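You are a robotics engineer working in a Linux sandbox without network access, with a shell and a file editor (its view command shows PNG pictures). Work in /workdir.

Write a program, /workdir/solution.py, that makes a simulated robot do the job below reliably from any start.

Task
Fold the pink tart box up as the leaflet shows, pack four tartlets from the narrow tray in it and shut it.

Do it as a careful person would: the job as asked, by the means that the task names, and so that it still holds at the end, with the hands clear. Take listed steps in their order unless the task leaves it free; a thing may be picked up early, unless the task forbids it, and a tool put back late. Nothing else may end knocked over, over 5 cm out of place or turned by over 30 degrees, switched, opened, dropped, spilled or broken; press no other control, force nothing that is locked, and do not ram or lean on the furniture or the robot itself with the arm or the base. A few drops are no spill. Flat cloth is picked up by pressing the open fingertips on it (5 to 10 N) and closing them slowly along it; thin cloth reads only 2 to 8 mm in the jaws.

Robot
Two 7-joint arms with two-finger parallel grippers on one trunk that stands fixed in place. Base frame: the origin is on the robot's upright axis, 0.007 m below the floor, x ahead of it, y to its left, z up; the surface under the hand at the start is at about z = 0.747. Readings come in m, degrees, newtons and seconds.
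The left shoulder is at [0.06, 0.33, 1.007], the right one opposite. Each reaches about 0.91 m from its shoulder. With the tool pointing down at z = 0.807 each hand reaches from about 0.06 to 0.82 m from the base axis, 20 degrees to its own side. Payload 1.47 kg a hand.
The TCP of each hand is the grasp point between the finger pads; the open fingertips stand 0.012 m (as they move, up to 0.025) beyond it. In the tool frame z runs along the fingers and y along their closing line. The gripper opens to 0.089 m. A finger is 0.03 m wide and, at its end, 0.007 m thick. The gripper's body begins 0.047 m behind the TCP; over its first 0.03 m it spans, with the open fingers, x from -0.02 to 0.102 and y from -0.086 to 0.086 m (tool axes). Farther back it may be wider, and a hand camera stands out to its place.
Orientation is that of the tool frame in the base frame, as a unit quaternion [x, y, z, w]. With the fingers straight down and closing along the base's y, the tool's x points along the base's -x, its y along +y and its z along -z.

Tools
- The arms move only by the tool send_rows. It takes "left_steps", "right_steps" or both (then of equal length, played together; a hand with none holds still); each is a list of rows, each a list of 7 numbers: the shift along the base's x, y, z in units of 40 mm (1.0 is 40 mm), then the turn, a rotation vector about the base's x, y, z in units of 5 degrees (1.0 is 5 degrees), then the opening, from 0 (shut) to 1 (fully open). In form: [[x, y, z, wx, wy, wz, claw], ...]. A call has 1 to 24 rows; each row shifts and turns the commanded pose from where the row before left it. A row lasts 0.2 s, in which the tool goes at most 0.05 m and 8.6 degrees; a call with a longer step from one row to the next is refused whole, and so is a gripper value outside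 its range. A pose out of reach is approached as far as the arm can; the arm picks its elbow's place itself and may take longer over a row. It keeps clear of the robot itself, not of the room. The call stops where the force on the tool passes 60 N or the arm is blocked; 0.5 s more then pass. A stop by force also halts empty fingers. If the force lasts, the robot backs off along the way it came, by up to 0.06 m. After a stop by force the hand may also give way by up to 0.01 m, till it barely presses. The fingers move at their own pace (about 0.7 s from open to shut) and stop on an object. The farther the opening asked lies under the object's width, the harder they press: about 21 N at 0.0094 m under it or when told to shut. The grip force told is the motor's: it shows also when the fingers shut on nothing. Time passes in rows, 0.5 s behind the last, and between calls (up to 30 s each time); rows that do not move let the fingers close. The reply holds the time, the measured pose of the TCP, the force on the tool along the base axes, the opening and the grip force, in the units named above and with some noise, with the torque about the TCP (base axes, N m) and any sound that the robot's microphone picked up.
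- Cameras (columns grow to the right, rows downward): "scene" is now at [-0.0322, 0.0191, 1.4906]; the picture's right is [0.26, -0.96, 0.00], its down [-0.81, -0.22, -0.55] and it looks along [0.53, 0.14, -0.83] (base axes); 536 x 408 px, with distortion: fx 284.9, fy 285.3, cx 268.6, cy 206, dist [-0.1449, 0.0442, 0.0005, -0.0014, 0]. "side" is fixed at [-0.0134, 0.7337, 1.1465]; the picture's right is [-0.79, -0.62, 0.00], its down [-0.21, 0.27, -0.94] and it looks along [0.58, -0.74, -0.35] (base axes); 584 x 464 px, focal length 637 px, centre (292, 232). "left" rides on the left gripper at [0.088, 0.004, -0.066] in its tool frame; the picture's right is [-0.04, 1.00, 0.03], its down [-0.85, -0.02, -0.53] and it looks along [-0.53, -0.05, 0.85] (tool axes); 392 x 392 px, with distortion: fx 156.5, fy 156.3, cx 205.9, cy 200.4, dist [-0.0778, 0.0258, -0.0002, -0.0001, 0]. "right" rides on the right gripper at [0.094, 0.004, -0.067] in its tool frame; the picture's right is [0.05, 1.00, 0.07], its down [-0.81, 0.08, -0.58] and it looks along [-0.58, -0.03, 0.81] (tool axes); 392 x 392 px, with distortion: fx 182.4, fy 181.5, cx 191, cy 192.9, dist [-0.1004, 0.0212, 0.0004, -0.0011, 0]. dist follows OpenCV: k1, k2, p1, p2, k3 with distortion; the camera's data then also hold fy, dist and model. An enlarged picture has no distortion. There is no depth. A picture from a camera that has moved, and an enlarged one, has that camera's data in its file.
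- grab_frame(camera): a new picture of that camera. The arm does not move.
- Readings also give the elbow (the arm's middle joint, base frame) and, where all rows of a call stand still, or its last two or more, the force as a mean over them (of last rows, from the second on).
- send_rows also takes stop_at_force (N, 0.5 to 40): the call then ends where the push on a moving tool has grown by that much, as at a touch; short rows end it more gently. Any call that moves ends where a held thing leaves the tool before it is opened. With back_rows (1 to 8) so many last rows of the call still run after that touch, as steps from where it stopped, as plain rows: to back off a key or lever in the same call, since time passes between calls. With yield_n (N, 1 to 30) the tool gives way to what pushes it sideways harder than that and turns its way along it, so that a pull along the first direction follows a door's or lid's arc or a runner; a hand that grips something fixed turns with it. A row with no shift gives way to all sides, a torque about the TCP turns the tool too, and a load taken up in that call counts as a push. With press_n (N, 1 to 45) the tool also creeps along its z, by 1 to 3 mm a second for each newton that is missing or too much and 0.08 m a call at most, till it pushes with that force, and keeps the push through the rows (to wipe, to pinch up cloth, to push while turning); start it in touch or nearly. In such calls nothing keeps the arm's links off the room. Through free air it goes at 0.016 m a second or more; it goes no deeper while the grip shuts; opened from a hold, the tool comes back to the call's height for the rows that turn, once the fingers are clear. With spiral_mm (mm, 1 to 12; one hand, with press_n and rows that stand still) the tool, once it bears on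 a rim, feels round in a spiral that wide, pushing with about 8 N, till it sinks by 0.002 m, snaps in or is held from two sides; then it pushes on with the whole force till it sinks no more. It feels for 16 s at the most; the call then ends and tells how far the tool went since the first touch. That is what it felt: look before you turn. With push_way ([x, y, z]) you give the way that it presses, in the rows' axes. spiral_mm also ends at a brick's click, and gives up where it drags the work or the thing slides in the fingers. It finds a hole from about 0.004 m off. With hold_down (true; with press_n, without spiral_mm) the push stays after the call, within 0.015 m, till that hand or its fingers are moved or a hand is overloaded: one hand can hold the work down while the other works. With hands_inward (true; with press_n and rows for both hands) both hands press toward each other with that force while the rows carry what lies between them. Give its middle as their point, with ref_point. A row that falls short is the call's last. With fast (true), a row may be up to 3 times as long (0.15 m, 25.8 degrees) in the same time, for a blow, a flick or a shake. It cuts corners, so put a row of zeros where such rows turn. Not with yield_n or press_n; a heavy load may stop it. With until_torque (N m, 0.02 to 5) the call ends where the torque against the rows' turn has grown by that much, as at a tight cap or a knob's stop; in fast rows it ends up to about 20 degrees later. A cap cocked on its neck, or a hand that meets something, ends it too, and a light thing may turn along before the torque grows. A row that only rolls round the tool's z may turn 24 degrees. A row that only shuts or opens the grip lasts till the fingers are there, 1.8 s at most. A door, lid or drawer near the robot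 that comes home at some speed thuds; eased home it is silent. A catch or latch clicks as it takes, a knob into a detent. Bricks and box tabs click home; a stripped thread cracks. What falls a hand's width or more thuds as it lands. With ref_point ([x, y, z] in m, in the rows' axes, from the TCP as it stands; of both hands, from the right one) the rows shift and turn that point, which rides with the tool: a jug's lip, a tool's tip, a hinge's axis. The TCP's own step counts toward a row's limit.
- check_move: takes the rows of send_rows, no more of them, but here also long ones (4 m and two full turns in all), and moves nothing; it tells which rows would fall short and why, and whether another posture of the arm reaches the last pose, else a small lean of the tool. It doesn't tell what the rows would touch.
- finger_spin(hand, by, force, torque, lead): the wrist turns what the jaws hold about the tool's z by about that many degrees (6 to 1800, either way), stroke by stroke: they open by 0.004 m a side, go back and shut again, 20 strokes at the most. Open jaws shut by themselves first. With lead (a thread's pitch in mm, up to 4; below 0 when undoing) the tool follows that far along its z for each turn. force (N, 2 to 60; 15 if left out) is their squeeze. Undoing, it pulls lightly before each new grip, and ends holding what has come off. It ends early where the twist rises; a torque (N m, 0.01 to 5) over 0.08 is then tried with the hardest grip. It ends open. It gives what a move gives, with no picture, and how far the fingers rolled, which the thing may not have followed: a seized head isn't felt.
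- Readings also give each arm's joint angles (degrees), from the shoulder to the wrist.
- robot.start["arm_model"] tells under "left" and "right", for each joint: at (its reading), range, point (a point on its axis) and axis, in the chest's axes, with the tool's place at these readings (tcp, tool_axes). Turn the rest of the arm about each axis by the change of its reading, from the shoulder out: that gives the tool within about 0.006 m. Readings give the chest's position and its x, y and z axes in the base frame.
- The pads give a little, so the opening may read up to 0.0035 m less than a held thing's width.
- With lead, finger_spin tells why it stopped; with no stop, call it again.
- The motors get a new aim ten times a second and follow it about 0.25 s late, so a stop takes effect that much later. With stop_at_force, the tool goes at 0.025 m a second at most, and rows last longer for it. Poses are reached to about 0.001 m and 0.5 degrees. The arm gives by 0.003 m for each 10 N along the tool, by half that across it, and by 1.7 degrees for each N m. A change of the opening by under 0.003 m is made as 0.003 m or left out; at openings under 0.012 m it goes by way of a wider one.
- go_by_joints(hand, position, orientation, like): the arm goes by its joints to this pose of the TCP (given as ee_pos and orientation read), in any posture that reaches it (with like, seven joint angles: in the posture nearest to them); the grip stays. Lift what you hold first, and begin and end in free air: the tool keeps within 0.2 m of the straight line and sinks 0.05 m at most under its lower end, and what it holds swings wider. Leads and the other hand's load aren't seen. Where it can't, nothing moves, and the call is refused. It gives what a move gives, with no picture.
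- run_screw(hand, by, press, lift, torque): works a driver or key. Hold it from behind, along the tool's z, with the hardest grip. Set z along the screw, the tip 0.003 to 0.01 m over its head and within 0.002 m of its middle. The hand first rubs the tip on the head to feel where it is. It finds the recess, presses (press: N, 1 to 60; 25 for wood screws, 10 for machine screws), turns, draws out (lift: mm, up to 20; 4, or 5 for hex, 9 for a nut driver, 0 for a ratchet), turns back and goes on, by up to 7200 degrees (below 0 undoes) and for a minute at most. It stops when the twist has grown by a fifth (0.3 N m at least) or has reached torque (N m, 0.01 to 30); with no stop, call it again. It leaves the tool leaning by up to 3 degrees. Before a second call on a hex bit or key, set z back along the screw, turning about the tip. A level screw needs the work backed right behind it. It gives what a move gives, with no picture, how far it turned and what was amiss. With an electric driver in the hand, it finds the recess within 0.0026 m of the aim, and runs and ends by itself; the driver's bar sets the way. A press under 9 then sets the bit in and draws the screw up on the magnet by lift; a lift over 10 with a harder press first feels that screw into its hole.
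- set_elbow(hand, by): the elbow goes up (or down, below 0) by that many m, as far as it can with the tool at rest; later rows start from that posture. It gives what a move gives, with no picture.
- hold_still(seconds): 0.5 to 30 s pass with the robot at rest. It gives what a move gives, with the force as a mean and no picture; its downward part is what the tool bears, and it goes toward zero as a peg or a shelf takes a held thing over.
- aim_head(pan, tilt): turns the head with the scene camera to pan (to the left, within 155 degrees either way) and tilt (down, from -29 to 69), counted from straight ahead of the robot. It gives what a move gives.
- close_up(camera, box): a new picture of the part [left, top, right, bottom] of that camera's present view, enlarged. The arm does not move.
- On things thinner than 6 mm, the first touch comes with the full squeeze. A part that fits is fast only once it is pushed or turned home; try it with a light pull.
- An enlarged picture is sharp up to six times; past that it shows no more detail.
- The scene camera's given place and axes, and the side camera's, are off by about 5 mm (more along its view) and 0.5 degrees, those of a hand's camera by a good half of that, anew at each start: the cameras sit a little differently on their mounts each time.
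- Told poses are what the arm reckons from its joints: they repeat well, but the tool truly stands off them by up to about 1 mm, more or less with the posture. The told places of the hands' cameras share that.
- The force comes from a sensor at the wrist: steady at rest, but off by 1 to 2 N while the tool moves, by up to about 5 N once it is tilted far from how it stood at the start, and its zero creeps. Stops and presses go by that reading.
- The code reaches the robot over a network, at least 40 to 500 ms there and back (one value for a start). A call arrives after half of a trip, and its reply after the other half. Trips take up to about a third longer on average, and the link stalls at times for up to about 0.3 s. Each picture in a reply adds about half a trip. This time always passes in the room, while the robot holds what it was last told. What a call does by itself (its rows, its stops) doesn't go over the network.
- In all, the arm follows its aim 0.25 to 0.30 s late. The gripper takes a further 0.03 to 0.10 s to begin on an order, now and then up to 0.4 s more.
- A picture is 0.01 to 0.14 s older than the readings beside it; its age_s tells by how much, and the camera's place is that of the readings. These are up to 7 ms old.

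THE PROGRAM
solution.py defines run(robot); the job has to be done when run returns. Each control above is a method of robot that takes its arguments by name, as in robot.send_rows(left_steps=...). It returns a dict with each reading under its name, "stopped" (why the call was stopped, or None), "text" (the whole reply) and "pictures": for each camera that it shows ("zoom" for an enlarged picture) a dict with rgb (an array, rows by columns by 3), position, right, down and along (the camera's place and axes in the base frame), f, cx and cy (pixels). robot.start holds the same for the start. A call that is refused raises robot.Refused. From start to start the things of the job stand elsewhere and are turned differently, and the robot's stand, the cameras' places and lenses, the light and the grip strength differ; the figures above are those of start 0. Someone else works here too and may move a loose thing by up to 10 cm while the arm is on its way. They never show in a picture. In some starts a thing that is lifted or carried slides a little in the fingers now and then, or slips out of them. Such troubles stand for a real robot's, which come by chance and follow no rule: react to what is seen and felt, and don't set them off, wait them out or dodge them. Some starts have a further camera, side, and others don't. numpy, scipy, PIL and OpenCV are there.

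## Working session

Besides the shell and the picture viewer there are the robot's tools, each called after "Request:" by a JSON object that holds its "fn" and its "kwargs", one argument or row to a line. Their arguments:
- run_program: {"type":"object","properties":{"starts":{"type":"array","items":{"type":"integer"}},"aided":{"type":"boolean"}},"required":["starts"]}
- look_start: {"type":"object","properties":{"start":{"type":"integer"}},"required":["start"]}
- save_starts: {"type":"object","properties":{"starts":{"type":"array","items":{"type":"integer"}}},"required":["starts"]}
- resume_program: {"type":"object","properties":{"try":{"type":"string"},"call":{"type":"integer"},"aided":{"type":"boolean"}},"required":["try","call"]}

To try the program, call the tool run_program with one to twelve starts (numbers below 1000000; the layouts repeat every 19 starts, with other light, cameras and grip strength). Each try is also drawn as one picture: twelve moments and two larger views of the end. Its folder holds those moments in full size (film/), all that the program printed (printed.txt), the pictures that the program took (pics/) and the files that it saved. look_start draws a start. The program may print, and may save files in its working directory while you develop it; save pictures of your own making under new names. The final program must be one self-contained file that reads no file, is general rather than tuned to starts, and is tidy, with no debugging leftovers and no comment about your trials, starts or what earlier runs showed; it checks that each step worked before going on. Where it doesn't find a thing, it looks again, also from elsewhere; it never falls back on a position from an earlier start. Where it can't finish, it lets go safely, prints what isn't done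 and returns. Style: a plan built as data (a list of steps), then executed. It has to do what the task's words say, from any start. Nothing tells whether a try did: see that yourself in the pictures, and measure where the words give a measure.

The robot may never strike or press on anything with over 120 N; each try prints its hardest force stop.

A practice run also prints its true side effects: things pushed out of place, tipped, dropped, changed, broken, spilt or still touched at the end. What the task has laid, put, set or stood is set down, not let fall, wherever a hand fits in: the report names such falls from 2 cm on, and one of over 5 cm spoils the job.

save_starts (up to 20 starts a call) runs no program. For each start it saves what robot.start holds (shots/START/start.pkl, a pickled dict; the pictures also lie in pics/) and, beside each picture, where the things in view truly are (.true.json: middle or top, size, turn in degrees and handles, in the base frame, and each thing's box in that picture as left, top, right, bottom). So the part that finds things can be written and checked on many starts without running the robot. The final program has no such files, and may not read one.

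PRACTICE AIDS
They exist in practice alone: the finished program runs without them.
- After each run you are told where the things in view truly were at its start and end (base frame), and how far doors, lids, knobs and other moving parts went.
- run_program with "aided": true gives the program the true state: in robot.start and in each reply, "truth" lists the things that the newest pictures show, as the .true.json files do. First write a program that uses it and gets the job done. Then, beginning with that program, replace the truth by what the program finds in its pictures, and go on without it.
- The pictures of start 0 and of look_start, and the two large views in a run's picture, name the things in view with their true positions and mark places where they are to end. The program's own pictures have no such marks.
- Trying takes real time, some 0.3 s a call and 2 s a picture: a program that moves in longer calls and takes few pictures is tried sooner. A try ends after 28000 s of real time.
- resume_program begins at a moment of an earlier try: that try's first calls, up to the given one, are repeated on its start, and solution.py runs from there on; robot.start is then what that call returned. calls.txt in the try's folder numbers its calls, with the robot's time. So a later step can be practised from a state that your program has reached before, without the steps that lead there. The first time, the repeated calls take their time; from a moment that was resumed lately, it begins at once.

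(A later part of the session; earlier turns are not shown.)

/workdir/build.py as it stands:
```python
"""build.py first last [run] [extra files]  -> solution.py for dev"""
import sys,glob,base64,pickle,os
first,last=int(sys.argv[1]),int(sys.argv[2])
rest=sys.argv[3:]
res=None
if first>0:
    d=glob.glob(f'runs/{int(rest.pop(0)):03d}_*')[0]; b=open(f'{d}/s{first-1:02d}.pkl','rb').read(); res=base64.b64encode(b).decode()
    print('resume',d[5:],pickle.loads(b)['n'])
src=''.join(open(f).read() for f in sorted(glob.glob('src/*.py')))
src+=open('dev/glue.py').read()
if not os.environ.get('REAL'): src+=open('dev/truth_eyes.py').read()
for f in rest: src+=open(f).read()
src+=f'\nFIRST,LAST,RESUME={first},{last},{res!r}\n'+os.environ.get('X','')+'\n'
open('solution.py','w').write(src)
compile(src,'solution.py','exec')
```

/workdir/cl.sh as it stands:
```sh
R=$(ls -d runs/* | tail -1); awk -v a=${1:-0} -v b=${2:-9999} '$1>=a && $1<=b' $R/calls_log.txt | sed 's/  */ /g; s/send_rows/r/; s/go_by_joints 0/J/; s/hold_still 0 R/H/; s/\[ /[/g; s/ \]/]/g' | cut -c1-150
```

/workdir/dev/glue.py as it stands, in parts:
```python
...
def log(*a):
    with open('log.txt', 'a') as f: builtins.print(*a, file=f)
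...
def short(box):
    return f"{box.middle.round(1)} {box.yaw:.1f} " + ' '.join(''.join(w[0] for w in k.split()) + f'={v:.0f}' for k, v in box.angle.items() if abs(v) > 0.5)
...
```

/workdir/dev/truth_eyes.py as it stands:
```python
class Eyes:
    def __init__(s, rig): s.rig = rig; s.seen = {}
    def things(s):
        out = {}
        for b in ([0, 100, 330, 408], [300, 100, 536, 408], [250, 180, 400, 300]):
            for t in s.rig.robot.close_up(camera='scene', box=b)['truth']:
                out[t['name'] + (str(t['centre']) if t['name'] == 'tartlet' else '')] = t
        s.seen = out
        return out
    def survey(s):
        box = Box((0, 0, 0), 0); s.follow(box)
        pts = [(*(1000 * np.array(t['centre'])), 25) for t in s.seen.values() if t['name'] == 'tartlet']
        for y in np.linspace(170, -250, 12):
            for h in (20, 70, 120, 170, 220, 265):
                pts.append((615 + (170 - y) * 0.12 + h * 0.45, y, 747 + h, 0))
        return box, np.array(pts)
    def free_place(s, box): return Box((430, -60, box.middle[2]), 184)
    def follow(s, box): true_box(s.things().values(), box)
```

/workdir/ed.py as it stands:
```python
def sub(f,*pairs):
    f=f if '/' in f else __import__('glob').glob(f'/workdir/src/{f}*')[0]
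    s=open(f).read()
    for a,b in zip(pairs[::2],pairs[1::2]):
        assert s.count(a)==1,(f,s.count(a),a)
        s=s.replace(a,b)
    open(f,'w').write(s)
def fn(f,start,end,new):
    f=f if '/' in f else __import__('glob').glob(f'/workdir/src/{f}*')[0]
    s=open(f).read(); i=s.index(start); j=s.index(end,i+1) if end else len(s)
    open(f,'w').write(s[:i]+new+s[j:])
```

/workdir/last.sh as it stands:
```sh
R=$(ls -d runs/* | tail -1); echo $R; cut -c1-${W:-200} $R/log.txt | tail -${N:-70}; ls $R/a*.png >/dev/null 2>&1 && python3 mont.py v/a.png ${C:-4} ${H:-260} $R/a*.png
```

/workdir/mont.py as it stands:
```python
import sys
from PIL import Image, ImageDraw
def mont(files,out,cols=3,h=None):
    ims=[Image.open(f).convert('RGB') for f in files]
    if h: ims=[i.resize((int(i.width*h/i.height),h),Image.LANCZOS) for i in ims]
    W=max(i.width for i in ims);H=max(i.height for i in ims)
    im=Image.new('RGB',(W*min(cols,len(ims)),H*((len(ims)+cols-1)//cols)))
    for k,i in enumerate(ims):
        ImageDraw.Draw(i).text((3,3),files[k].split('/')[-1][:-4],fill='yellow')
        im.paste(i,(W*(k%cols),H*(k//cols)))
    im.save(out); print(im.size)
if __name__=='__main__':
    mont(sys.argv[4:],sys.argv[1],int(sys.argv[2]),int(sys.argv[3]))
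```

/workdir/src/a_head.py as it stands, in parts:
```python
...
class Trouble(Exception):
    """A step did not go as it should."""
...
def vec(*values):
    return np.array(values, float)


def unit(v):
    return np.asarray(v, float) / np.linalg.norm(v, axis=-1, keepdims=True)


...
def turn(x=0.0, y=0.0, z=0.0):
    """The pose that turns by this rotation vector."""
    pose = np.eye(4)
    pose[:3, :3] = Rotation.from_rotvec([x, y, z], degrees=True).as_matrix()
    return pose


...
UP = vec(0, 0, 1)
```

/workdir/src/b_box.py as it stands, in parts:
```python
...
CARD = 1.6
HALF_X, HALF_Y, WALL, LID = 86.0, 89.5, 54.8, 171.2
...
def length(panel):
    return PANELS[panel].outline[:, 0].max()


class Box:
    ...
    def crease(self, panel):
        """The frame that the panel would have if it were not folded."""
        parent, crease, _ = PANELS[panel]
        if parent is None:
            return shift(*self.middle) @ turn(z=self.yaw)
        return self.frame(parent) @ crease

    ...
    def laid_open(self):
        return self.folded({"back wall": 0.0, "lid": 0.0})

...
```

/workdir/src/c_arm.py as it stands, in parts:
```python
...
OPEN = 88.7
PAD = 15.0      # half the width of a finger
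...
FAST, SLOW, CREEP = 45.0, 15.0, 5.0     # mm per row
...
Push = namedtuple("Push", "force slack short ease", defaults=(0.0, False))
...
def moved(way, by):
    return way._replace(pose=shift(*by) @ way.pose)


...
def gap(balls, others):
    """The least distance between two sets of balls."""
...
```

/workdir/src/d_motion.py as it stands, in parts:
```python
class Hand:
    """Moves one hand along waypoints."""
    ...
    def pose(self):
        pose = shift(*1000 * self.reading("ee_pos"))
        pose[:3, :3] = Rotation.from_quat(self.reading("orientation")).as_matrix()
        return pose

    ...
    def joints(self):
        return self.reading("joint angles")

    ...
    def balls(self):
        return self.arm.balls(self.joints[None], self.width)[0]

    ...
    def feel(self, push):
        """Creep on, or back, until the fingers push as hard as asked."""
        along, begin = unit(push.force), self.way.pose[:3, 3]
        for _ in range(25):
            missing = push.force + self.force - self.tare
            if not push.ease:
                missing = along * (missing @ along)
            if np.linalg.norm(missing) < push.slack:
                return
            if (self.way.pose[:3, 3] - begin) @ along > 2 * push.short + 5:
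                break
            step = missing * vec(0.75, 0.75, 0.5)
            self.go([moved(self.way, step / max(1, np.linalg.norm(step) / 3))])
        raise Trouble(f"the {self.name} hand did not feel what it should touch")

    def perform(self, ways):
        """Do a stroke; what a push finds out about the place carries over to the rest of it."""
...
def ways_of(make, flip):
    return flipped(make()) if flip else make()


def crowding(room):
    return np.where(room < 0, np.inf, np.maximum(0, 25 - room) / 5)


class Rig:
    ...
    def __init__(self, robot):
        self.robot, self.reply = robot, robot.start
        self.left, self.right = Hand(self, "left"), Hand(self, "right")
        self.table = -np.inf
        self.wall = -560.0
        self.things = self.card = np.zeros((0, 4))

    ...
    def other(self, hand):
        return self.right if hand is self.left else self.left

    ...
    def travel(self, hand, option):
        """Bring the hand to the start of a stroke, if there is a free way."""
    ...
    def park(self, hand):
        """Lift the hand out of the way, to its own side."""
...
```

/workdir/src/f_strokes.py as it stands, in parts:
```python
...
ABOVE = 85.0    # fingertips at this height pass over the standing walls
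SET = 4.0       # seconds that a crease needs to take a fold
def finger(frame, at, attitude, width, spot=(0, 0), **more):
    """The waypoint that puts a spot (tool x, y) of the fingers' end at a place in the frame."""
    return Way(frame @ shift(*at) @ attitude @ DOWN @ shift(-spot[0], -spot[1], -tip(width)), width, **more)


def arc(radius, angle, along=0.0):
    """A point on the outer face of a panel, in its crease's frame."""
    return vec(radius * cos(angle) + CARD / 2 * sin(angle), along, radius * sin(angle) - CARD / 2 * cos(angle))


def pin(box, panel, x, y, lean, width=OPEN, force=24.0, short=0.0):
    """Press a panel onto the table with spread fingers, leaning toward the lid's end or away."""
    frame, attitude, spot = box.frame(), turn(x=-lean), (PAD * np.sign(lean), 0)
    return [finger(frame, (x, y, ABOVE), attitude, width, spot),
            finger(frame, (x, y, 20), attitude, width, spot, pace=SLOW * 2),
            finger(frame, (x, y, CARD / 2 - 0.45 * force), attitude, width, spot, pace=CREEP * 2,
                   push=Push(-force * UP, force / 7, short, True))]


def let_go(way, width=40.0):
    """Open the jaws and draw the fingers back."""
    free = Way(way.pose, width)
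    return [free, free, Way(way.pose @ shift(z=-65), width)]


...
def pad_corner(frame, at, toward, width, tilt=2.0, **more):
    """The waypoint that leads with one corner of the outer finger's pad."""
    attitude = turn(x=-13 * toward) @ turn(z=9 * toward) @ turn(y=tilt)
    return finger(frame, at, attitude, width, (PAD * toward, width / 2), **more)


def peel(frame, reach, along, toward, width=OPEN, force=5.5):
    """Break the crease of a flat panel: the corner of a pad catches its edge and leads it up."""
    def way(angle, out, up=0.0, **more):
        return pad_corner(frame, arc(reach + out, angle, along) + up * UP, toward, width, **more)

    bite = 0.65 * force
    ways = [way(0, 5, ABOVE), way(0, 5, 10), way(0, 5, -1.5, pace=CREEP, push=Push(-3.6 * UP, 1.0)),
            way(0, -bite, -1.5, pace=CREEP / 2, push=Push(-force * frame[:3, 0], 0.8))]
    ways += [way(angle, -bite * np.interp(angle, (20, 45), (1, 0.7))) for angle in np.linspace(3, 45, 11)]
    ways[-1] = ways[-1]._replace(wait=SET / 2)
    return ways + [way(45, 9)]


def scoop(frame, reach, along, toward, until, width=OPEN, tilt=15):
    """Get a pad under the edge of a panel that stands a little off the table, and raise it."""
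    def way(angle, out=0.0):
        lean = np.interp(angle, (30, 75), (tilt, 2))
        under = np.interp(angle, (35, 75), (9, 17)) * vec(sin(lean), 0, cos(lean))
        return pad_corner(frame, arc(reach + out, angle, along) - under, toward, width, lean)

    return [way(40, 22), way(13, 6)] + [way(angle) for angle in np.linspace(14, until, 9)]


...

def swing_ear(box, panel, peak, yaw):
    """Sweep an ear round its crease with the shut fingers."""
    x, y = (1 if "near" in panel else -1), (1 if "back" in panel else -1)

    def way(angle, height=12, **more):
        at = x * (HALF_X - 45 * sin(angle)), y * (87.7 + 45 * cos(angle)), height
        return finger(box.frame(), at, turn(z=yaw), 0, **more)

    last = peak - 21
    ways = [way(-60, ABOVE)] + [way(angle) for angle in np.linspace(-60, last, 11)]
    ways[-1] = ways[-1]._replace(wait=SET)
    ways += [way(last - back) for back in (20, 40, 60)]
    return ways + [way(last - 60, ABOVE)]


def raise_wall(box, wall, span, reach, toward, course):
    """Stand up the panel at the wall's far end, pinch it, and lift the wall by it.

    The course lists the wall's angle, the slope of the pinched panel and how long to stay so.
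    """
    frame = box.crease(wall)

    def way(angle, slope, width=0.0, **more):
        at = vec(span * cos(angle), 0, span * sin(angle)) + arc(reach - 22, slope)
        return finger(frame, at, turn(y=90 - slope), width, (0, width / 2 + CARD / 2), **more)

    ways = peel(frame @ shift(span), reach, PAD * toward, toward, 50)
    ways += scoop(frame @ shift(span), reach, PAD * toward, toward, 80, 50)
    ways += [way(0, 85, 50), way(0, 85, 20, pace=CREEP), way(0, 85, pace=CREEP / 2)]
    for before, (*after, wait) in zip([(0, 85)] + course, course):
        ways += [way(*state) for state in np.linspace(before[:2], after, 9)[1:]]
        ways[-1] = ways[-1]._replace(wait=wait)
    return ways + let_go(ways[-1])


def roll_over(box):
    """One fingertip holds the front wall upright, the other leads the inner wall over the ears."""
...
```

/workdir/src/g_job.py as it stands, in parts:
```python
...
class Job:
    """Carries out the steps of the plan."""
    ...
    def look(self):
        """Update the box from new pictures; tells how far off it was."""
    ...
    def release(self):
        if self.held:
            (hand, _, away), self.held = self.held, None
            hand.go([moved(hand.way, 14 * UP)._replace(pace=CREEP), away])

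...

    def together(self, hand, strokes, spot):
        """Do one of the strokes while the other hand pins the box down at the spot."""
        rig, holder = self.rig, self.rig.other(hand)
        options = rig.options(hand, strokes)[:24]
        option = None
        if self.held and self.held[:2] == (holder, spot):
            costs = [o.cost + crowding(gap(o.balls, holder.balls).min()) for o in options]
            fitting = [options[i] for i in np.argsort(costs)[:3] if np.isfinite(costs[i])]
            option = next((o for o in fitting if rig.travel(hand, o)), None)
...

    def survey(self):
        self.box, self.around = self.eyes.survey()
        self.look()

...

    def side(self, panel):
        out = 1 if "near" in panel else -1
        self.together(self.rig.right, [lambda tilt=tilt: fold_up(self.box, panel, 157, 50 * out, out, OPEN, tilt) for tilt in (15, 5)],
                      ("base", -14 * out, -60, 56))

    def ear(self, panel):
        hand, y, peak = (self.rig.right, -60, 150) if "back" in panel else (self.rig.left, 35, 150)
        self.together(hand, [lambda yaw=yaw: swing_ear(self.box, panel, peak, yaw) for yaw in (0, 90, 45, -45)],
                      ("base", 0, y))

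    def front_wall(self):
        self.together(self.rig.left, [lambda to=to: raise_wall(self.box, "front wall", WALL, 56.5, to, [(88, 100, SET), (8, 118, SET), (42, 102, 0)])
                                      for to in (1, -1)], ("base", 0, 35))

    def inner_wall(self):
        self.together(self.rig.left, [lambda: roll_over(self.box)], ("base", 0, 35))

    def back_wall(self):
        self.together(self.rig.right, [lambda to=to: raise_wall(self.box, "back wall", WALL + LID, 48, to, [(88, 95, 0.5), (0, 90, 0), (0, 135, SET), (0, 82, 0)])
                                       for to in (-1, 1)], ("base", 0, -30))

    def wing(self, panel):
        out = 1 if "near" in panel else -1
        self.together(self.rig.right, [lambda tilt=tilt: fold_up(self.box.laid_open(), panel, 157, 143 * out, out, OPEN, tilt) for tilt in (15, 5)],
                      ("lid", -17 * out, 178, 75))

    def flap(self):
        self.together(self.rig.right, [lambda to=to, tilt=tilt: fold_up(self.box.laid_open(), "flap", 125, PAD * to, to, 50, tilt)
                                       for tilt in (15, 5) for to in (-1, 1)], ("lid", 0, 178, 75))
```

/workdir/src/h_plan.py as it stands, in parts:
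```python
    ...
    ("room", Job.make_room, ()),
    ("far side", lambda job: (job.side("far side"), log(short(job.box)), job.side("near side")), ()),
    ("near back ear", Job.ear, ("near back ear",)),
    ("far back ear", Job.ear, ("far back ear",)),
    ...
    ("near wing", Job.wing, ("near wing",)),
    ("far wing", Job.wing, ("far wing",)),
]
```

View /workdir/v/b.png

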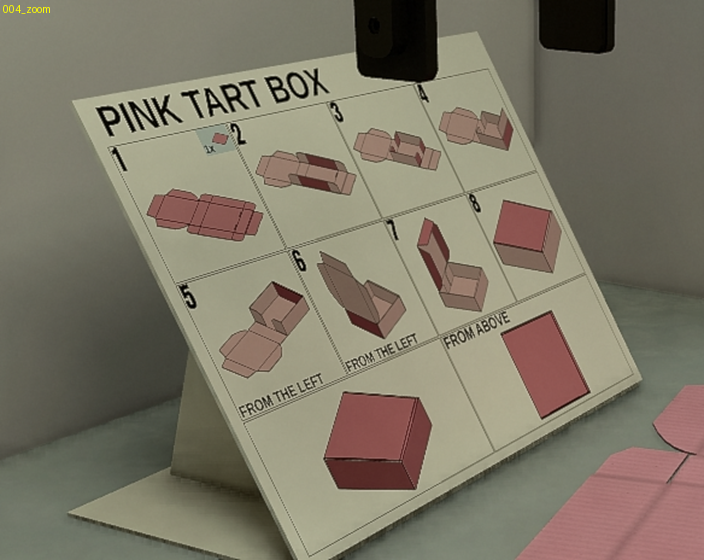

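```bash
cd /workdir && python3 - <<'EOF'
from ed import *
fn('f_','def scoop(','def swing_ear','''def scoop(frame, reach, along, toward, begin, until, width=OPEN):
    """Get a pad under the edge of a panel that stands a little off the table, and raise it."""
    def way(angle, out=0.0, up=0.0):
        at = arc(reach, angle, along) + vec(out, 0, up - np.interp(angle, (35, 75), (9, 17)))
        return pad_corner(frame, at, toward, width, tilt=5)

    return [way(begin, 8, 30), way(begin, 7)] + [way(angle) for angle in np.linspace(begin, until, 9)]


def fold_up(box, panel, peak, along, toward, width=OPEN):
    """Take a panel off the table and bend it past upright, so that it springs back to there."""
    frame, reach, now = box.crease(panel), length(panel), box.angle[panel]

    def way(at, **more):
        return pad_corner(frame, at, toward, width, **more)

    ways = scoop(frame, reach, along, toward, np.clip(now - 20, 14, 60), 85, width)
    ways = (peel(frame, reach, along, toward, width) if now < 18 else [moved(ways[0], 50 * UP)]) + ways
    ways += [way(arc(reach - 15, angle, along)) for angle in np.linspace(95, peak, 6)]
    ways[-1] = ways[-1]._replace(wait=SET)
    ways += [way(arc(reach - 13, angle, along)) for angle in np.linspace(peak, 80, 4)[1:]]
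    return ways + [way(vec(10, along, ABOVE))]


''')
sub('f_','toward, 80, 50)','toward, 14, 80, 50)')
open('src/f_strokes.py','a').write('''def lift_lid(box):
    """Pinch the standing flap and carry the lid over until it leans above the box."""
    frame, now = box.crease("back wall"), box.angle["flap"]

    def way(wall, lid, flap, width=0.0, **more):
        at = arc(WALL, wall) + arc(LID, lid) + arc(24, flap)
        return finger(frame, at, turn(y=90 - flap), width, (0, CARD / 2), **more)

    ways = [way(0, 0, now, 50), way(0, 0, now, pace=CREEP)]
    ways += [way(angle, angle, np.interp(angle, (0, 85), (now, 165))) for angle in np.linspace(0, 85, 10)]
    return let_go(ways[0], 50)[-1:] + ways + [way(86, 100, 175), way(86, 115, 185)]


def on_lid(box, wall, lid, lean, radius=150.0, off=0.0, **more):
    """The waypoint with the shut fingertips on the outer face of the lid."""
    at = arc(WALL, wall) + arc(radius, lid) + arc(off, lid - 90)
    return finger(box.crease("back wall"), at, turn(y=lean) @ turn(z=90), 0, (PAD, 0), **more)


''')
fn('g_','    def together(','    def survey','''    def arrange(self, ways):
        """Choose who does what, and bring both hands over their places."""
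        rig, pairs = self.rig, []
        for hand, strokes, spot in ways:
            holder, options = rig.other(hand), rig.options(hand, strokes)[:24]
            if self.held and self.held[:2] == (holder, spot):
                costs = [o.cost + crowding(gap(o.balls, holder.balls).min()) for o in options]
                for i in np.argsort(costs)[:3]:
                    if np.isfinite(costs[i]) and rig.travel(hand, options[i]):
                        return hand, options[i]
            pins = [lambda lean=lean * hand.side, spot=spot: pin(self.box, lean, *spot)
                    for lean in (30, 20, 40, 12)]
            for p, o in product(rig.options(holder, pins)[:24], options):
                apart = min(gap(o.balls, p.balls[-1]).min(), gap(o.balls[[0, -1], None], p.balls).min())
                pairs.append((p.cost + o.cost + crowding(apart), hand, o, p, spot))
        cost, *best = min(pairs, key=lambda pair: pair[0], default=(np.inf,))
        if not np.isfinite(cost):
            raise Trouble("the hands do not both fit at the box")
        hand, option, holding, spot = best
        holder = rig.other(hand)
        log("pairs", round(float(cost), 1), hand.name, holding.make.__defaults__, holding.joints.round(), option.joints.round(), "gap", gap(option.balls, holding.balls[-1]).min().round())  #DEV
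        self.release()
        if not rig.travel(holder, holding):
            rig.park(hand)
            rig.reach(holder, [holding])
        rig.reach(hand, [option])
        self.look()
        ways = ways_of(holding.make, holding.flip)
        self.held = holder, spot, ways[0]
        holder.perform(ways)
        return hand, option

    def together(self, *ways):
        """One hand does a stroke while the other pins the box; a way is (hand, strokes, spot to pin)."""
        hand, option = self.arrange(ways)
        self.look()
        return hand.perform(ways_of(option.make, option.flip))

''')
fn('g_','    def side(',None,'''    def side(self, panel):
        out = 1 if "near" in panel else -1
        self.together(*[(hand, [lambda to=-out * hand.side: fold_up(self.box, panel, 157, 50 * to, to)],
                         (-14 * out, 60 * hand.side, 56)) for hand in self.rig.hands])

    def ear(self, panel):
        hand, y = (self.rig.right, -60) if "back" in panel else (self.rig.left, 35)
        self.together((hand, [lambda yaw=yaw: swing_ear(self.box, panel, 150, yaw) for yaw in (0, 90, 45, -45)],
                       (0, y)))

    def front_wall(self):
        course = [(88, 100, SET), (8, 118, SET), (42, 102, 0)]
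        self.together((self.rig.left, [lambda to=to: raise_wall(self.box, "front wall", WALL, 56.5, to, course)
                                       for to in (1, -1)], (0, 35)))

    def inner_wall(self):
        self.together((self.rig.left, [lambda: roll_over(self.box)], (0, 35)))

    def back_wall(self):
        course = [(92, 100, 0.5), (0, 75, 0)]
        self.together((self.rig.right, [lambda to=to: raise_wall(self.box, "back wall", WALL + LID, 48, to, course)
                                        for to in (-1, 1)], (0, -30)))

    def wing(self, panel):
        out = 1 if "near" in panel else -1
        self.together(
            (self.rig.right, [lambda: fold_up(self.box.laid_open(), panel, 165, 143 * out, out)], (-20 * out, 178, 75)),
            (self.rig.left, [lambda: fold_up(self.box.laid_open(), panel, 165, 64 * out, -out)], (-20 * out, 290, 75)))

    def flap(self):
        self.together((self.rig.right, [lambda to=to: fold_up(self.box.laid_open(), "flap", 168, PAD * to, to, 30)
                                        for to in (-1, 1)], (0, 178, 75)))


''')
sub('f_','def pin(box, panel, x, y, lean, width','def pin(box, lean, x, y, width')
sub('d_','''        self.left, self.right = Hand(self, "left"), Hand(self, "right")''','''        self.left, self.right = self.hands = Hand(self, "left"), Hand(self, "right")''')
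sub('h_','''    ("far side", lambda job: (job.side("far side"), log(short(job.box)), job.side("near side")), ()),
''','''    ("far side", Job.side, ("far side",)),
''','''("far wing",)),
''','''("far wing",)),
    ("flap", Job.flap, ()),
''')
EOF
python3 build.py 10 13 36
```

```text
resume 036_start0 212
```

Request:
{"fn": "resume_program", "kwargs": {
  "try": "036_start0",
  "call": 212,
  "aided": true
}}

```text
start 0: the program ran to its end; ended at 382 s after 73 calls; force stops 0; side effects: party box lid is still touched; picture: runs/037_start0/film.png
truly, at the start (base frame, m): pink tart box middle [0.437, -0.048, 0.748], turned -161.0 degrees; tartlet middle [0.451, 0.305, 0.762], turned 161.0 degrees; pink tart box inside top [0.437, -0.049, 0.749], turned -161.0 degrees; tartlet middle [0.525, 0.272, 0.762], turned -20.0 degrees; tartlet middle [0.379, 0.278, 0.762], turned 145.0 degrees; tartlet middle [0.593, 0.288, 0.762], turned 19.0 degrees; pump barrel middle [0.347, 0.425, 0.771], turned -139.0 degrees; pink tart box left side middle [0.544, -0.011, 0.748], turned to -0.0 degrees (shut 90.0, open 0.0); pink tart box front wall middle [0.399, 0.062, 0.748], turned to -0.0 degrees (shut 90.0, open 0.0); seal ring middle [0.29, 0.365, 0.751], turned -45.0 degrees; pink tart box left front ear middle [0.506, 0.099, 0.748], turned to -0.0 degrees (shut 90.0, open 0.0); plunger spring middle [0.455, 0.381, 0.759], turned -77.0 degrees; pink tart box wall top middle [0.389, 0.09, 0.748], turned to -0.0 degrees (shut 90.0, open 0.0); narrow tray middle [0.492, 0.284, 0.751], turned -95.0 degrees; pink tart box inner wall middle [0.38, 0.118, 0.748], turned to -0.0 degrees (shut 90.0, open 0.0); pink tart box right side middle [0.33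, -0.085, 0.748], turned to -0.0 degrees (shut 90.0, open 0.0)
truly, at the end (base frame, m): pink tart box middle [0.425, -0.057, 0.748], turned -176.0 degrees; tartlet middle [0.451, 0.305, 0.762], turned 161.0 degrees; pink tart box inside top [0.425, -0.059, 0.749], turned -176.0 degrees; tartlet middle [0.525, 0.272, 0.762], turned -20.0 degrees; tartlet middle [0.379, 0.278, 0.762], turned 145.0 degrees; tartlet middle [0.593, 0.288, 0.762], turned 19.0 degrees; pink tart box lid middle [0.442, -0.286, 0.748], turned to 0.0 degrees (shut 90.0, open 0.0); pink tart box back wall middle [0.433, -0.174, 0.748], turned to -0.0 degrees (shut 90.0, open 0.0); pink tart box right lid wing middle [0.338, -0.298, 0.748], turned to 0.1 degrees (shut 90.0, open 0.0); pink tart box right back ear middle [0.374, -0.151, 0.775], turned to 85.2 degrees (shut 90.0, open 0.0); pink tart box left lid wing middle [0.546, -0.282, 0.748], turned to 0.2 degrees (shut 90.0, open 0.0); pink tart box left back ear middle [0.489, -0.143, 0.775], turned to 83.9 degrees (shut 90.0, open 0.0); pink tart box lid flap middle [0.45, -0.391, 0.761], turned to 35.0 degrees (shut 90.0, open 0.0); pink tart box right side middle [0.339, -0.064, 0.775], turned to 89.5 degrees (shut 90.0, open 0.0); pink tart box left side middle [0.511, -0.051, 0.775], turned to 89.1 degrees (shut 90.0, open 0.0); pink tart box inner wall middle [0.418, 0.027, 0.775], turned to 91.6 degrees (shut 90.0, open 0.0)
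truly, parts that move: pink tart box left side turns from 90 (shut) to 0 (open) degrees: -0 at the start, -0 to 90.2 on the way, 89.1 at the end; pink tart box front wall turns from 90 (shut) to 0 (open) degrees: -0 at the start, -0 to 90.5 on the way, 89.5 at the end; pink tart box left front ear turns from 90 (shut) to 0 (open) degrees: -0 at the start, -0 to 91.7 on the way, 89.6 at the end; pink tart box wall top turns from 90 (shut) to 0 (open) degrees: -0 at the start, -0 to 99.7 on the way, 87.6 at the end; pink tart box inner wall turns from 90 (shut) to 0 (open) degrees: -0 at the start, -0 to 104.8 on the way, 91.6 at the end; pink tart box right side turns from 90 (shut) to 0 (open) degrees: -0 at the start, -0 to 90.3 on the way, 89.5 at the end; pink tart box right back ear turns from 90 (shut) to 0 (open) degrees: 85.2 at the start, 85.2 to 85.2 on the way, 85.2 at the end; pink tart box left back ear turns from 90 (shut) to 0 (open) degrees: 83.9 at the start, 83.9 to 89.3 on the way, 83.9 at the end
```

```bash
cd /workdir && H=240 bash last.sh | sed 's/ns=.*fbe=..//'
```

```text
runs/037_start0
pairs 3.1 right (-20, (0, -30)) [ 49.  12.  -7. 128.  32.  29. 110.] [-11.   6.   1. 127.  -2.  60. -22.] gap 86.0
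== 10 back wall t=328 real=52 call=244 [426.  -58.1 749.6] 184.4  fw=90 wt=88 iw=92 f=35
pairs 4.1 left (30, (-20, 290, 75)) [-15.   5.   0. 132.  34.  59.  49.] [ 73.  40. -12.  84.  15.  44. 141.] gap 23.0
== 11 near wing t=366 real=97 call=271 [424.8 -57.1 747.6] 184.3  fw=90 wt=88 iw=92 f=35
pairs 1.2 right (-20, (20, 178, 75)) [ 55.  36.   1.  92.  16.  36. 138.] [ 10.  14. -15. 120.  21.  52.  77.] gap 28.0
  STOP stopped in row 5 (right hand): the held thing left the tool; the commanded pose is now the measured one
^^^^^^^^^^^^^^^^^^^^^^^^^^^^^^^^^^^^^^^^^^^^^^^^^^^^^^
        (self.rig.left, [lambda: fold_up(self.box.laid_open(), panel, 165, 64 * out, -out)], (-20 * out, 290, 75)))
        ^^^^^^^^^^^^^^^^^^^^^^^^^^^^^^^^^^^^^^^^^^^^^^^^^^^^^^^^^^^^^^^^^^^^^^^^^^^^^^^^^^^^^^^^^^^^^^^^^^^^^^^^^^^
  File "solution.py", line 748, in together
    hand, option = self.arrange(ways)
                   ~~~~~~~~~~~~^^^^^^
  File "solution.py", line 743, in arrange
    holder.perform(ways)
    ~~~~~~~~~~~~~~^^^^^^
  File "solution.py", line 869, in traced_perform
    try: return _perform(self, ways)
                ~~~~~~~~^^^^^^^^^^^^
  File "solution.py", line 370, in perform
    self.feel(way.push)
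    ~~~~~~~~~^^^^^^^^^^
  File "solution.py", line 360, in feel
    raise Trouble(f"the {self.name} hand did not feel what it should touch")
<run_path>.Trouble: the left hand did not feel what it should touch

(906, 240)
```

View /workdir/v/a.png

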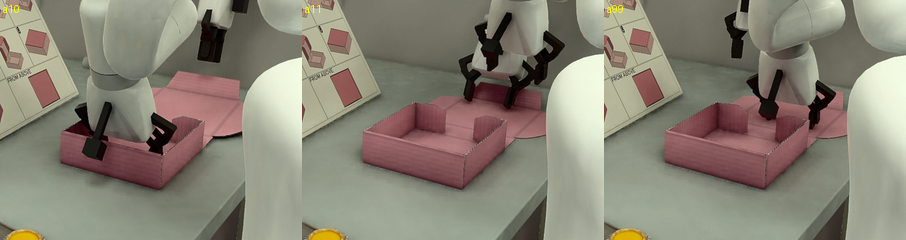

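```bash
cd /workdir && bash cl.sh 252 285
```

```text
252 r 7 R 2.9 [349.2 -290.7 852.9] [0.2 0.4 0.5] 88.7 [467.8 -338.7 769.2] [-4.7 4.1 24.4] 79.6
253 r 1 R 1.0 [349.2 -290.8 853.] [0.4 0.2 0.2] 88.7 [467. -338.7 769.2] [-3.3 1.5 22.5] 79.6
254 r 1 R 0.8 [349.2 -290.9 852.9] [0.2 0.7 0.4] 88.7 [465.7 -338.8 769.] [-1.3 -0.1 21.9] 79.6
258 r 6 L 3.4 [348.6 -291.1 765.3] [0.1 0.4 1.9] 88.7 [465.5 -338.8 769.] [-1.7 -0.1 21.9] 79.6
259 r 1 L 0.9 [348.5 -291.1 765.2] [0.5 0.5 3.2] 88.7 [465.5 -338.8 769.] [-1.7 -0.2 21.9] 79.6
260 r 4 L 1.5 [353.7 -291.4 764.9] [-2.6 0.7 4.5] 88.7 [465.5 -338.8 769.] [-1.6 -0.1 21.7] 79.6
261 r 1 L 0.9 [353.9 -291.4 764.7] [-4.3 0.5 4.4] 89.2 [465.5 -338.8 769.] [-1.6 -0.1 21.8] 79.6
262 r 1 L 0.9 [354. -291.5 764.6] [-5. 1. 5.] 89.2 [465.5 -338.8 769.] [-1.6 -0.2 21.7] 79.6
263 r 11 L 2.9 [370.9 -289.5 796.8] [0.4 0.7 0.] 88.7 [465.5 -338.8 769.] [-1.8 -0.1 22.] 79.6
264 H 2.7 [370.9 -289.5 797.] [0.2 0.1 0.] 88.7 [465.5 -338.8 769.] [-1.9 -0.2 21.9] 79.6
265 r 18 L 4.3 [434.1 -284.2 775.2] [0.2 0.9 0.5] 88.7 [465.5 -338.8 769.] [-2. 0. 22.] 79.6
266 H 4.7 [433.9 -284. 775.] [0.1 0.5 0.3] 88.7 [465.5 -338.8 769.] [-1.8 0. 21.9] 79.6
267 r 5 L 1.7 [393.7 -287.1 850.4] [0.1 0.4 0.1] 88.7 [465.5 -338.8 769.] [-1.6 0. 21.6] 80.1
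272 r 5 R 3.1 [393.6 -287.3 850.6] [0.1 0.2 0.4] 88.7 [463.4 -338.5 815.9] [-0.3 -0.1 0.1] 74.8
273 r 1 R 1.0 [393.7 -287.3 850.6] [0.4 0.5 0.3] 88.7 [465.9 -340.7 854.8] [-0.1 0.1 0.] 74.8
274 J L 1.2 [418.9 -244.8 853.7] [-0.5 0.5 0.1] 88.7 [466.2 -340.8 854.7] [0. 0.1 -0.1] 74.8
275 r 1 L 1.1 [419.3 -244.7 853.8] [-0.2 0.4 0.] 74.8 [466.2 -340.9 854.8] [-0.1 0.1 -0.2] 74.8
276 J R 1.7 [419.5 -244.3 853.6] [0. 0.3 -0.1] 74.8 [538.9 -318.1 849.8] [0.1 -0.4 0.1] 74.8
277 r 1 R 1.2 [419.3 -244.6 853.7] [0. 0.4 0.1] 74.8 [538.8 -318.1 850.] [0.1 -0.5 0.2] 88.7
281 r 7 L 2.8 [419.5 -244.8 768.5] [-2.7 5.5 13.4] 78.0 [538.6 -317.9 850.2] [0. -0.4 0.2] 88.7
282 r 1 L 0.9 [419.3 -244.8 768.3] [-1.8 4. 14.8] 78.4 [538.6 -318. 850.2] [0. -0.4 0.3] 88.7
283 r 1 L 1.0 [419.2 -244.8 768.3] [-1.2 1.3 16.8] 78.4 [538.6 -318. 850.2] [0. -0.4 0.2] 88.7
284 r 1 L 0.9 [419.1 -244.8 767.7] [-1.7 1.2 19.2] 79.6 [538.6 -318. 850.2] [0. -0.3 0.3] 88.7
```

```bash
cd /workdir && python3 - <<'EOF'
from ed import *
sub('d_','along, begin = unit(push.force), self.way.pose[:3, 3]','along, begin = unit(push.force), self.pose[:3, 3]','(self.way.pose[:3, 3] - begin) @ along > 2 * push.short + 5','(self.pose[:3, 3] - begin) @ along > 2 * push.short + 6')
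sub('f_','push=Push(-force * frame[:3, 0], 0.8))','push=Push(-force * frame[:3, 0] - 1.3 * UP, 1.0, ease=True))')
EOF
python3 build.py 11 13 37
```

```text
resume 037_start0 244
```

Request:
{"fn": "resume_program", "kwargs": {
  "try": "037_start0",
  "call": 244,
  "aided": true
}}

```text
start 0: the program ran to its end; ended at 435 s after 83 calls; force stops 0; side effects: party box lid is still touched; picture: runs/038_start0/film.png
truly, at the start (base frame, m): pink tart box middle [0.437, -0.048, 0.748], turned -161.0 degrees; tartlet middle [0.451, 0.305, 0.762], turned 161.0 degrees; pink tart box inside top [0.437, -0.049, 0.749], turned -161.0 degrees; tartlet middle [0.525, 0.272, 0.762], turned -20.0 degrees; tartlet middle [0.379, 0.278, 0.762], turned 145.0 degrees; tartlet middle [0.593, 0.288, 0.762], turned 19.0 degrees; pump barrel middle [0.347, 0.425, 0.771], turned -139.0 degrees; pink tart box left side middle [0.544, -0.011, 0.748], turned to -0.0 degrees (shut 90.0, open 0.0); pink tart box front wall middle [0.399, 0.062, 0.748], turned to -0.0 degrees (shut 90.0, open 0.0); seal ring middle [0.29, 0.365, 0.751], turned -45.0 degrees; pink tart box left front ear middle [0.506, 0.099, 0.748], turned to -0.0 degrees (shut 90.0, open 0.0); plunger spring middle [0.455, 0.381, 0.759], turned -77.0 degrees; pink tart box wall top middle [0.389, 0.09, 0.748], turned to -0.0 degrees (shut 90.0, open 0.0); narrow tray middle [0.492, 0.284, 0.751], turned -95.0 degrees; pink tart box inner wall middle [0.38, 0.118, 0.748], turned to -0.0 degrees (shut 90.0, open 0.0); pink tart box right side middle [0.33, -0.085, 0.748], turned to -0.0 degrees (shut 90.0, open 0.0)
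truly, at the end (base frame, m): pink tart box middle [0.425, -0.056, 0.748], turned -176.0 degrees; tartlet middle [0.451, 0.305, 0.762], turned 161.0 degrees; pink tart box inside top [0.425, -0.057, 0.749], turned -176.0 degrees; tartlet middle [0.525, 0.272, 0.762], turned -20.0 degrees; tartlet middle [0.379, 0.278, 0.762], turned 145.0 degrees; tartlet middle [0.593, 0.288, 0.762], turned 19.0 degrees; pink tart box lid middle [0.441, -0.285, 0.748], turned to 0.0 degrees (shut 90.0, open 0.0); pink tart box back wall middle [0.433, -0.172, 0.748], turned to -0.0 degrees (shut 90.0, open 0.0); pink tart box lid flap middle [0.447, -0.368, 0.771], turned to 98.2 degrees (shut 90.0, open 0.0); pink tart box left lid wing middle [0.522, -0.283, 0.769], turned to 95.1 degrees (shut 90.0, open 0.0); pink tart box right lid wing middle [0.361, -0.295, 0.769], turned to 93.9 degrees (shut 90.0, open 0.0); pink tart box left back ear middle [0.489, -0.142, 0.775], turned to 83.8 degrees (shut 90.0, open 0.0); pink tart box right back ear middle [0.374, -0.15, 0.775], turned to 85.1 degrees (shut 90.0, open 0.0); pink tart box left side middle [0.511, -0.05, 0.775], turned to 89.1 degrees (shut 90.0, open 0.0); pink tart box right side middle [0.339, -0.062, 0.775], turned to 89.5 degrees (shut 90.0, open 0.0); pink tart box inner wall middle [0.419, 0.028, 0.775], turned to 91.6 degrees (shut 90.0, open 0.0)
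truly, parts that move: pink tart box left side turns from 90 (shut) to 0 (open) degrees: -0 at the start, -0 to 89.9 on the way, 89.1 at the end; pink tart box front wall turns from 90 (shut) to 0 (open) degrees: -0 at the start, -0 to 89.5 on the way, 89.5 at the end; pink tart box left front ear turns from 90 (shut) to 0 (open) degrees: -0 at the start, -0 to 89.6 on the way, 89.6 at the end; pink tart box wall top turns from 90 (shut) to 0 (open) degrees: -0 at the start, -0 to 87.6 on the way, 87.6 at the end; pink tart box inner wall turns from 90 (shut) to 0 (open) degrees: -0 at the start, -0 to 91.6 on the way, 91.6 at the end; pink tart box right side turns from 90 (shut) to 0 (open) degrees: -0 at the start, -0 to 90.2 on the way, 89.5 at the end; pink tart box right back ear turns from 90 (shut) to 0 (open) degrees: 85.2 at the start, 85.1 to 89.4 on the way, 85.1 at the end; pink tart box left back ear turns from 90 (shut) to 0 (open) degrees: 83.9 at the start, 83.8 to 89.3 on the way, 83.8 at the end
```

```bash
cd /workdir && H=240 bash last.sh | sed 's/ns=.*fbe=..//'; bash cl.sh 258 268
```

```text
runs/038_start0
pairs 4.1 left (30, (-20, 290, 75)) [-15.   6.   0. 132.  34.  58.  49.] [ 73.  40. -12.  84.  15.  44. 141.] gap 23.0
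== 11 near wing t=367 real=46 call=274 [424.8 -57.1 747.6] 184.3  fw=90 wt=88 iw=92 nw=94 f=35
pairs 1.2 right (-20, (20, 178, 75)) [ 55.  36.   1.  92.  16.  36. 138.] [ 10.  14. -15. 120.  21.  52.  77.] gap 28.0
  STOP stopped in row 5 (right hand): the held thing left the tool; the commanded pose is now the measured one
== 12 far wing t=405 real=93 call=304 [425.2 -57.6 747.4] 184.3  fw=90 wt=88 iw=92 nw=94 fw=95 f=35
pairs 4.0 right (-30, (0, 178, 75)) [ 46.  35.   9.  98.  26.  24. 125.] [-15.   7.   2. 125.   1.  62. -26.] gap 25.0
  STOP stopped in row 6 (left hand): the held thing left the tool; the commanded pose is now the measured one
== 13 flap t=433 real=133 call=327 [424.8 -56.  747.4] 184.1  fw=90 wt=88 iw=92 nw=94 fw=95 f=98
(906, 240)
261 r 6 L 3.4 [348.5 -290.5 765.4] [0.5 1.2 1.9] 88.7 [467.3 -339.6 768.8] [-3.5 0.3 23.8] 80.1
262 r 1 L 0.9 [348.5 -290.9 765.2] [0.2 2.4 4.] 88.7 [467.3 -339.6 768.8] [-3.4 0.3 23.9] 80.1
263 r 4 L 1.5 [354.3 -291.4 765.2] [-2.7 0.9 4.1] 88.7 [467.3 -339.6 768.9] [-3.6 0.3 23.9] 80.1
264 r 1 L 0.9 [354.5 -291.4 765.2] [-3.8 0. 1.9] 88.7 [467.3 -339.6 768.8] [-3.5 0.4 23.9] 80.1
265 r 1 L 0.9 [354.6 -291.4 765.1] [-5.1 -0.3 2.] 88.7 [467.3 -339.6 768.8] [-3.4 0.3 23.7] 80.1
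266 r 11 L 2.9 [371.6 -289.4 798.6] [0.2 0.5 0.5] 88.7 [467.4 -339.6 768.8] [-3.6 0.3 24.] 80.1
267 H 2.7 [371.1 -289.3 798.7] [0.1 0.6 0.2] 88.7 [467.4 -339.6 768.8] [-3.6 0.4 23.9] 80.1
268 r 18 L 4.3 [434.3 -284.4 777.5] [-1.3 -0.8 1.9] 88.7 [467.4 -339.6 768.8] [-3.8 0.4 24.1] 80.1
```

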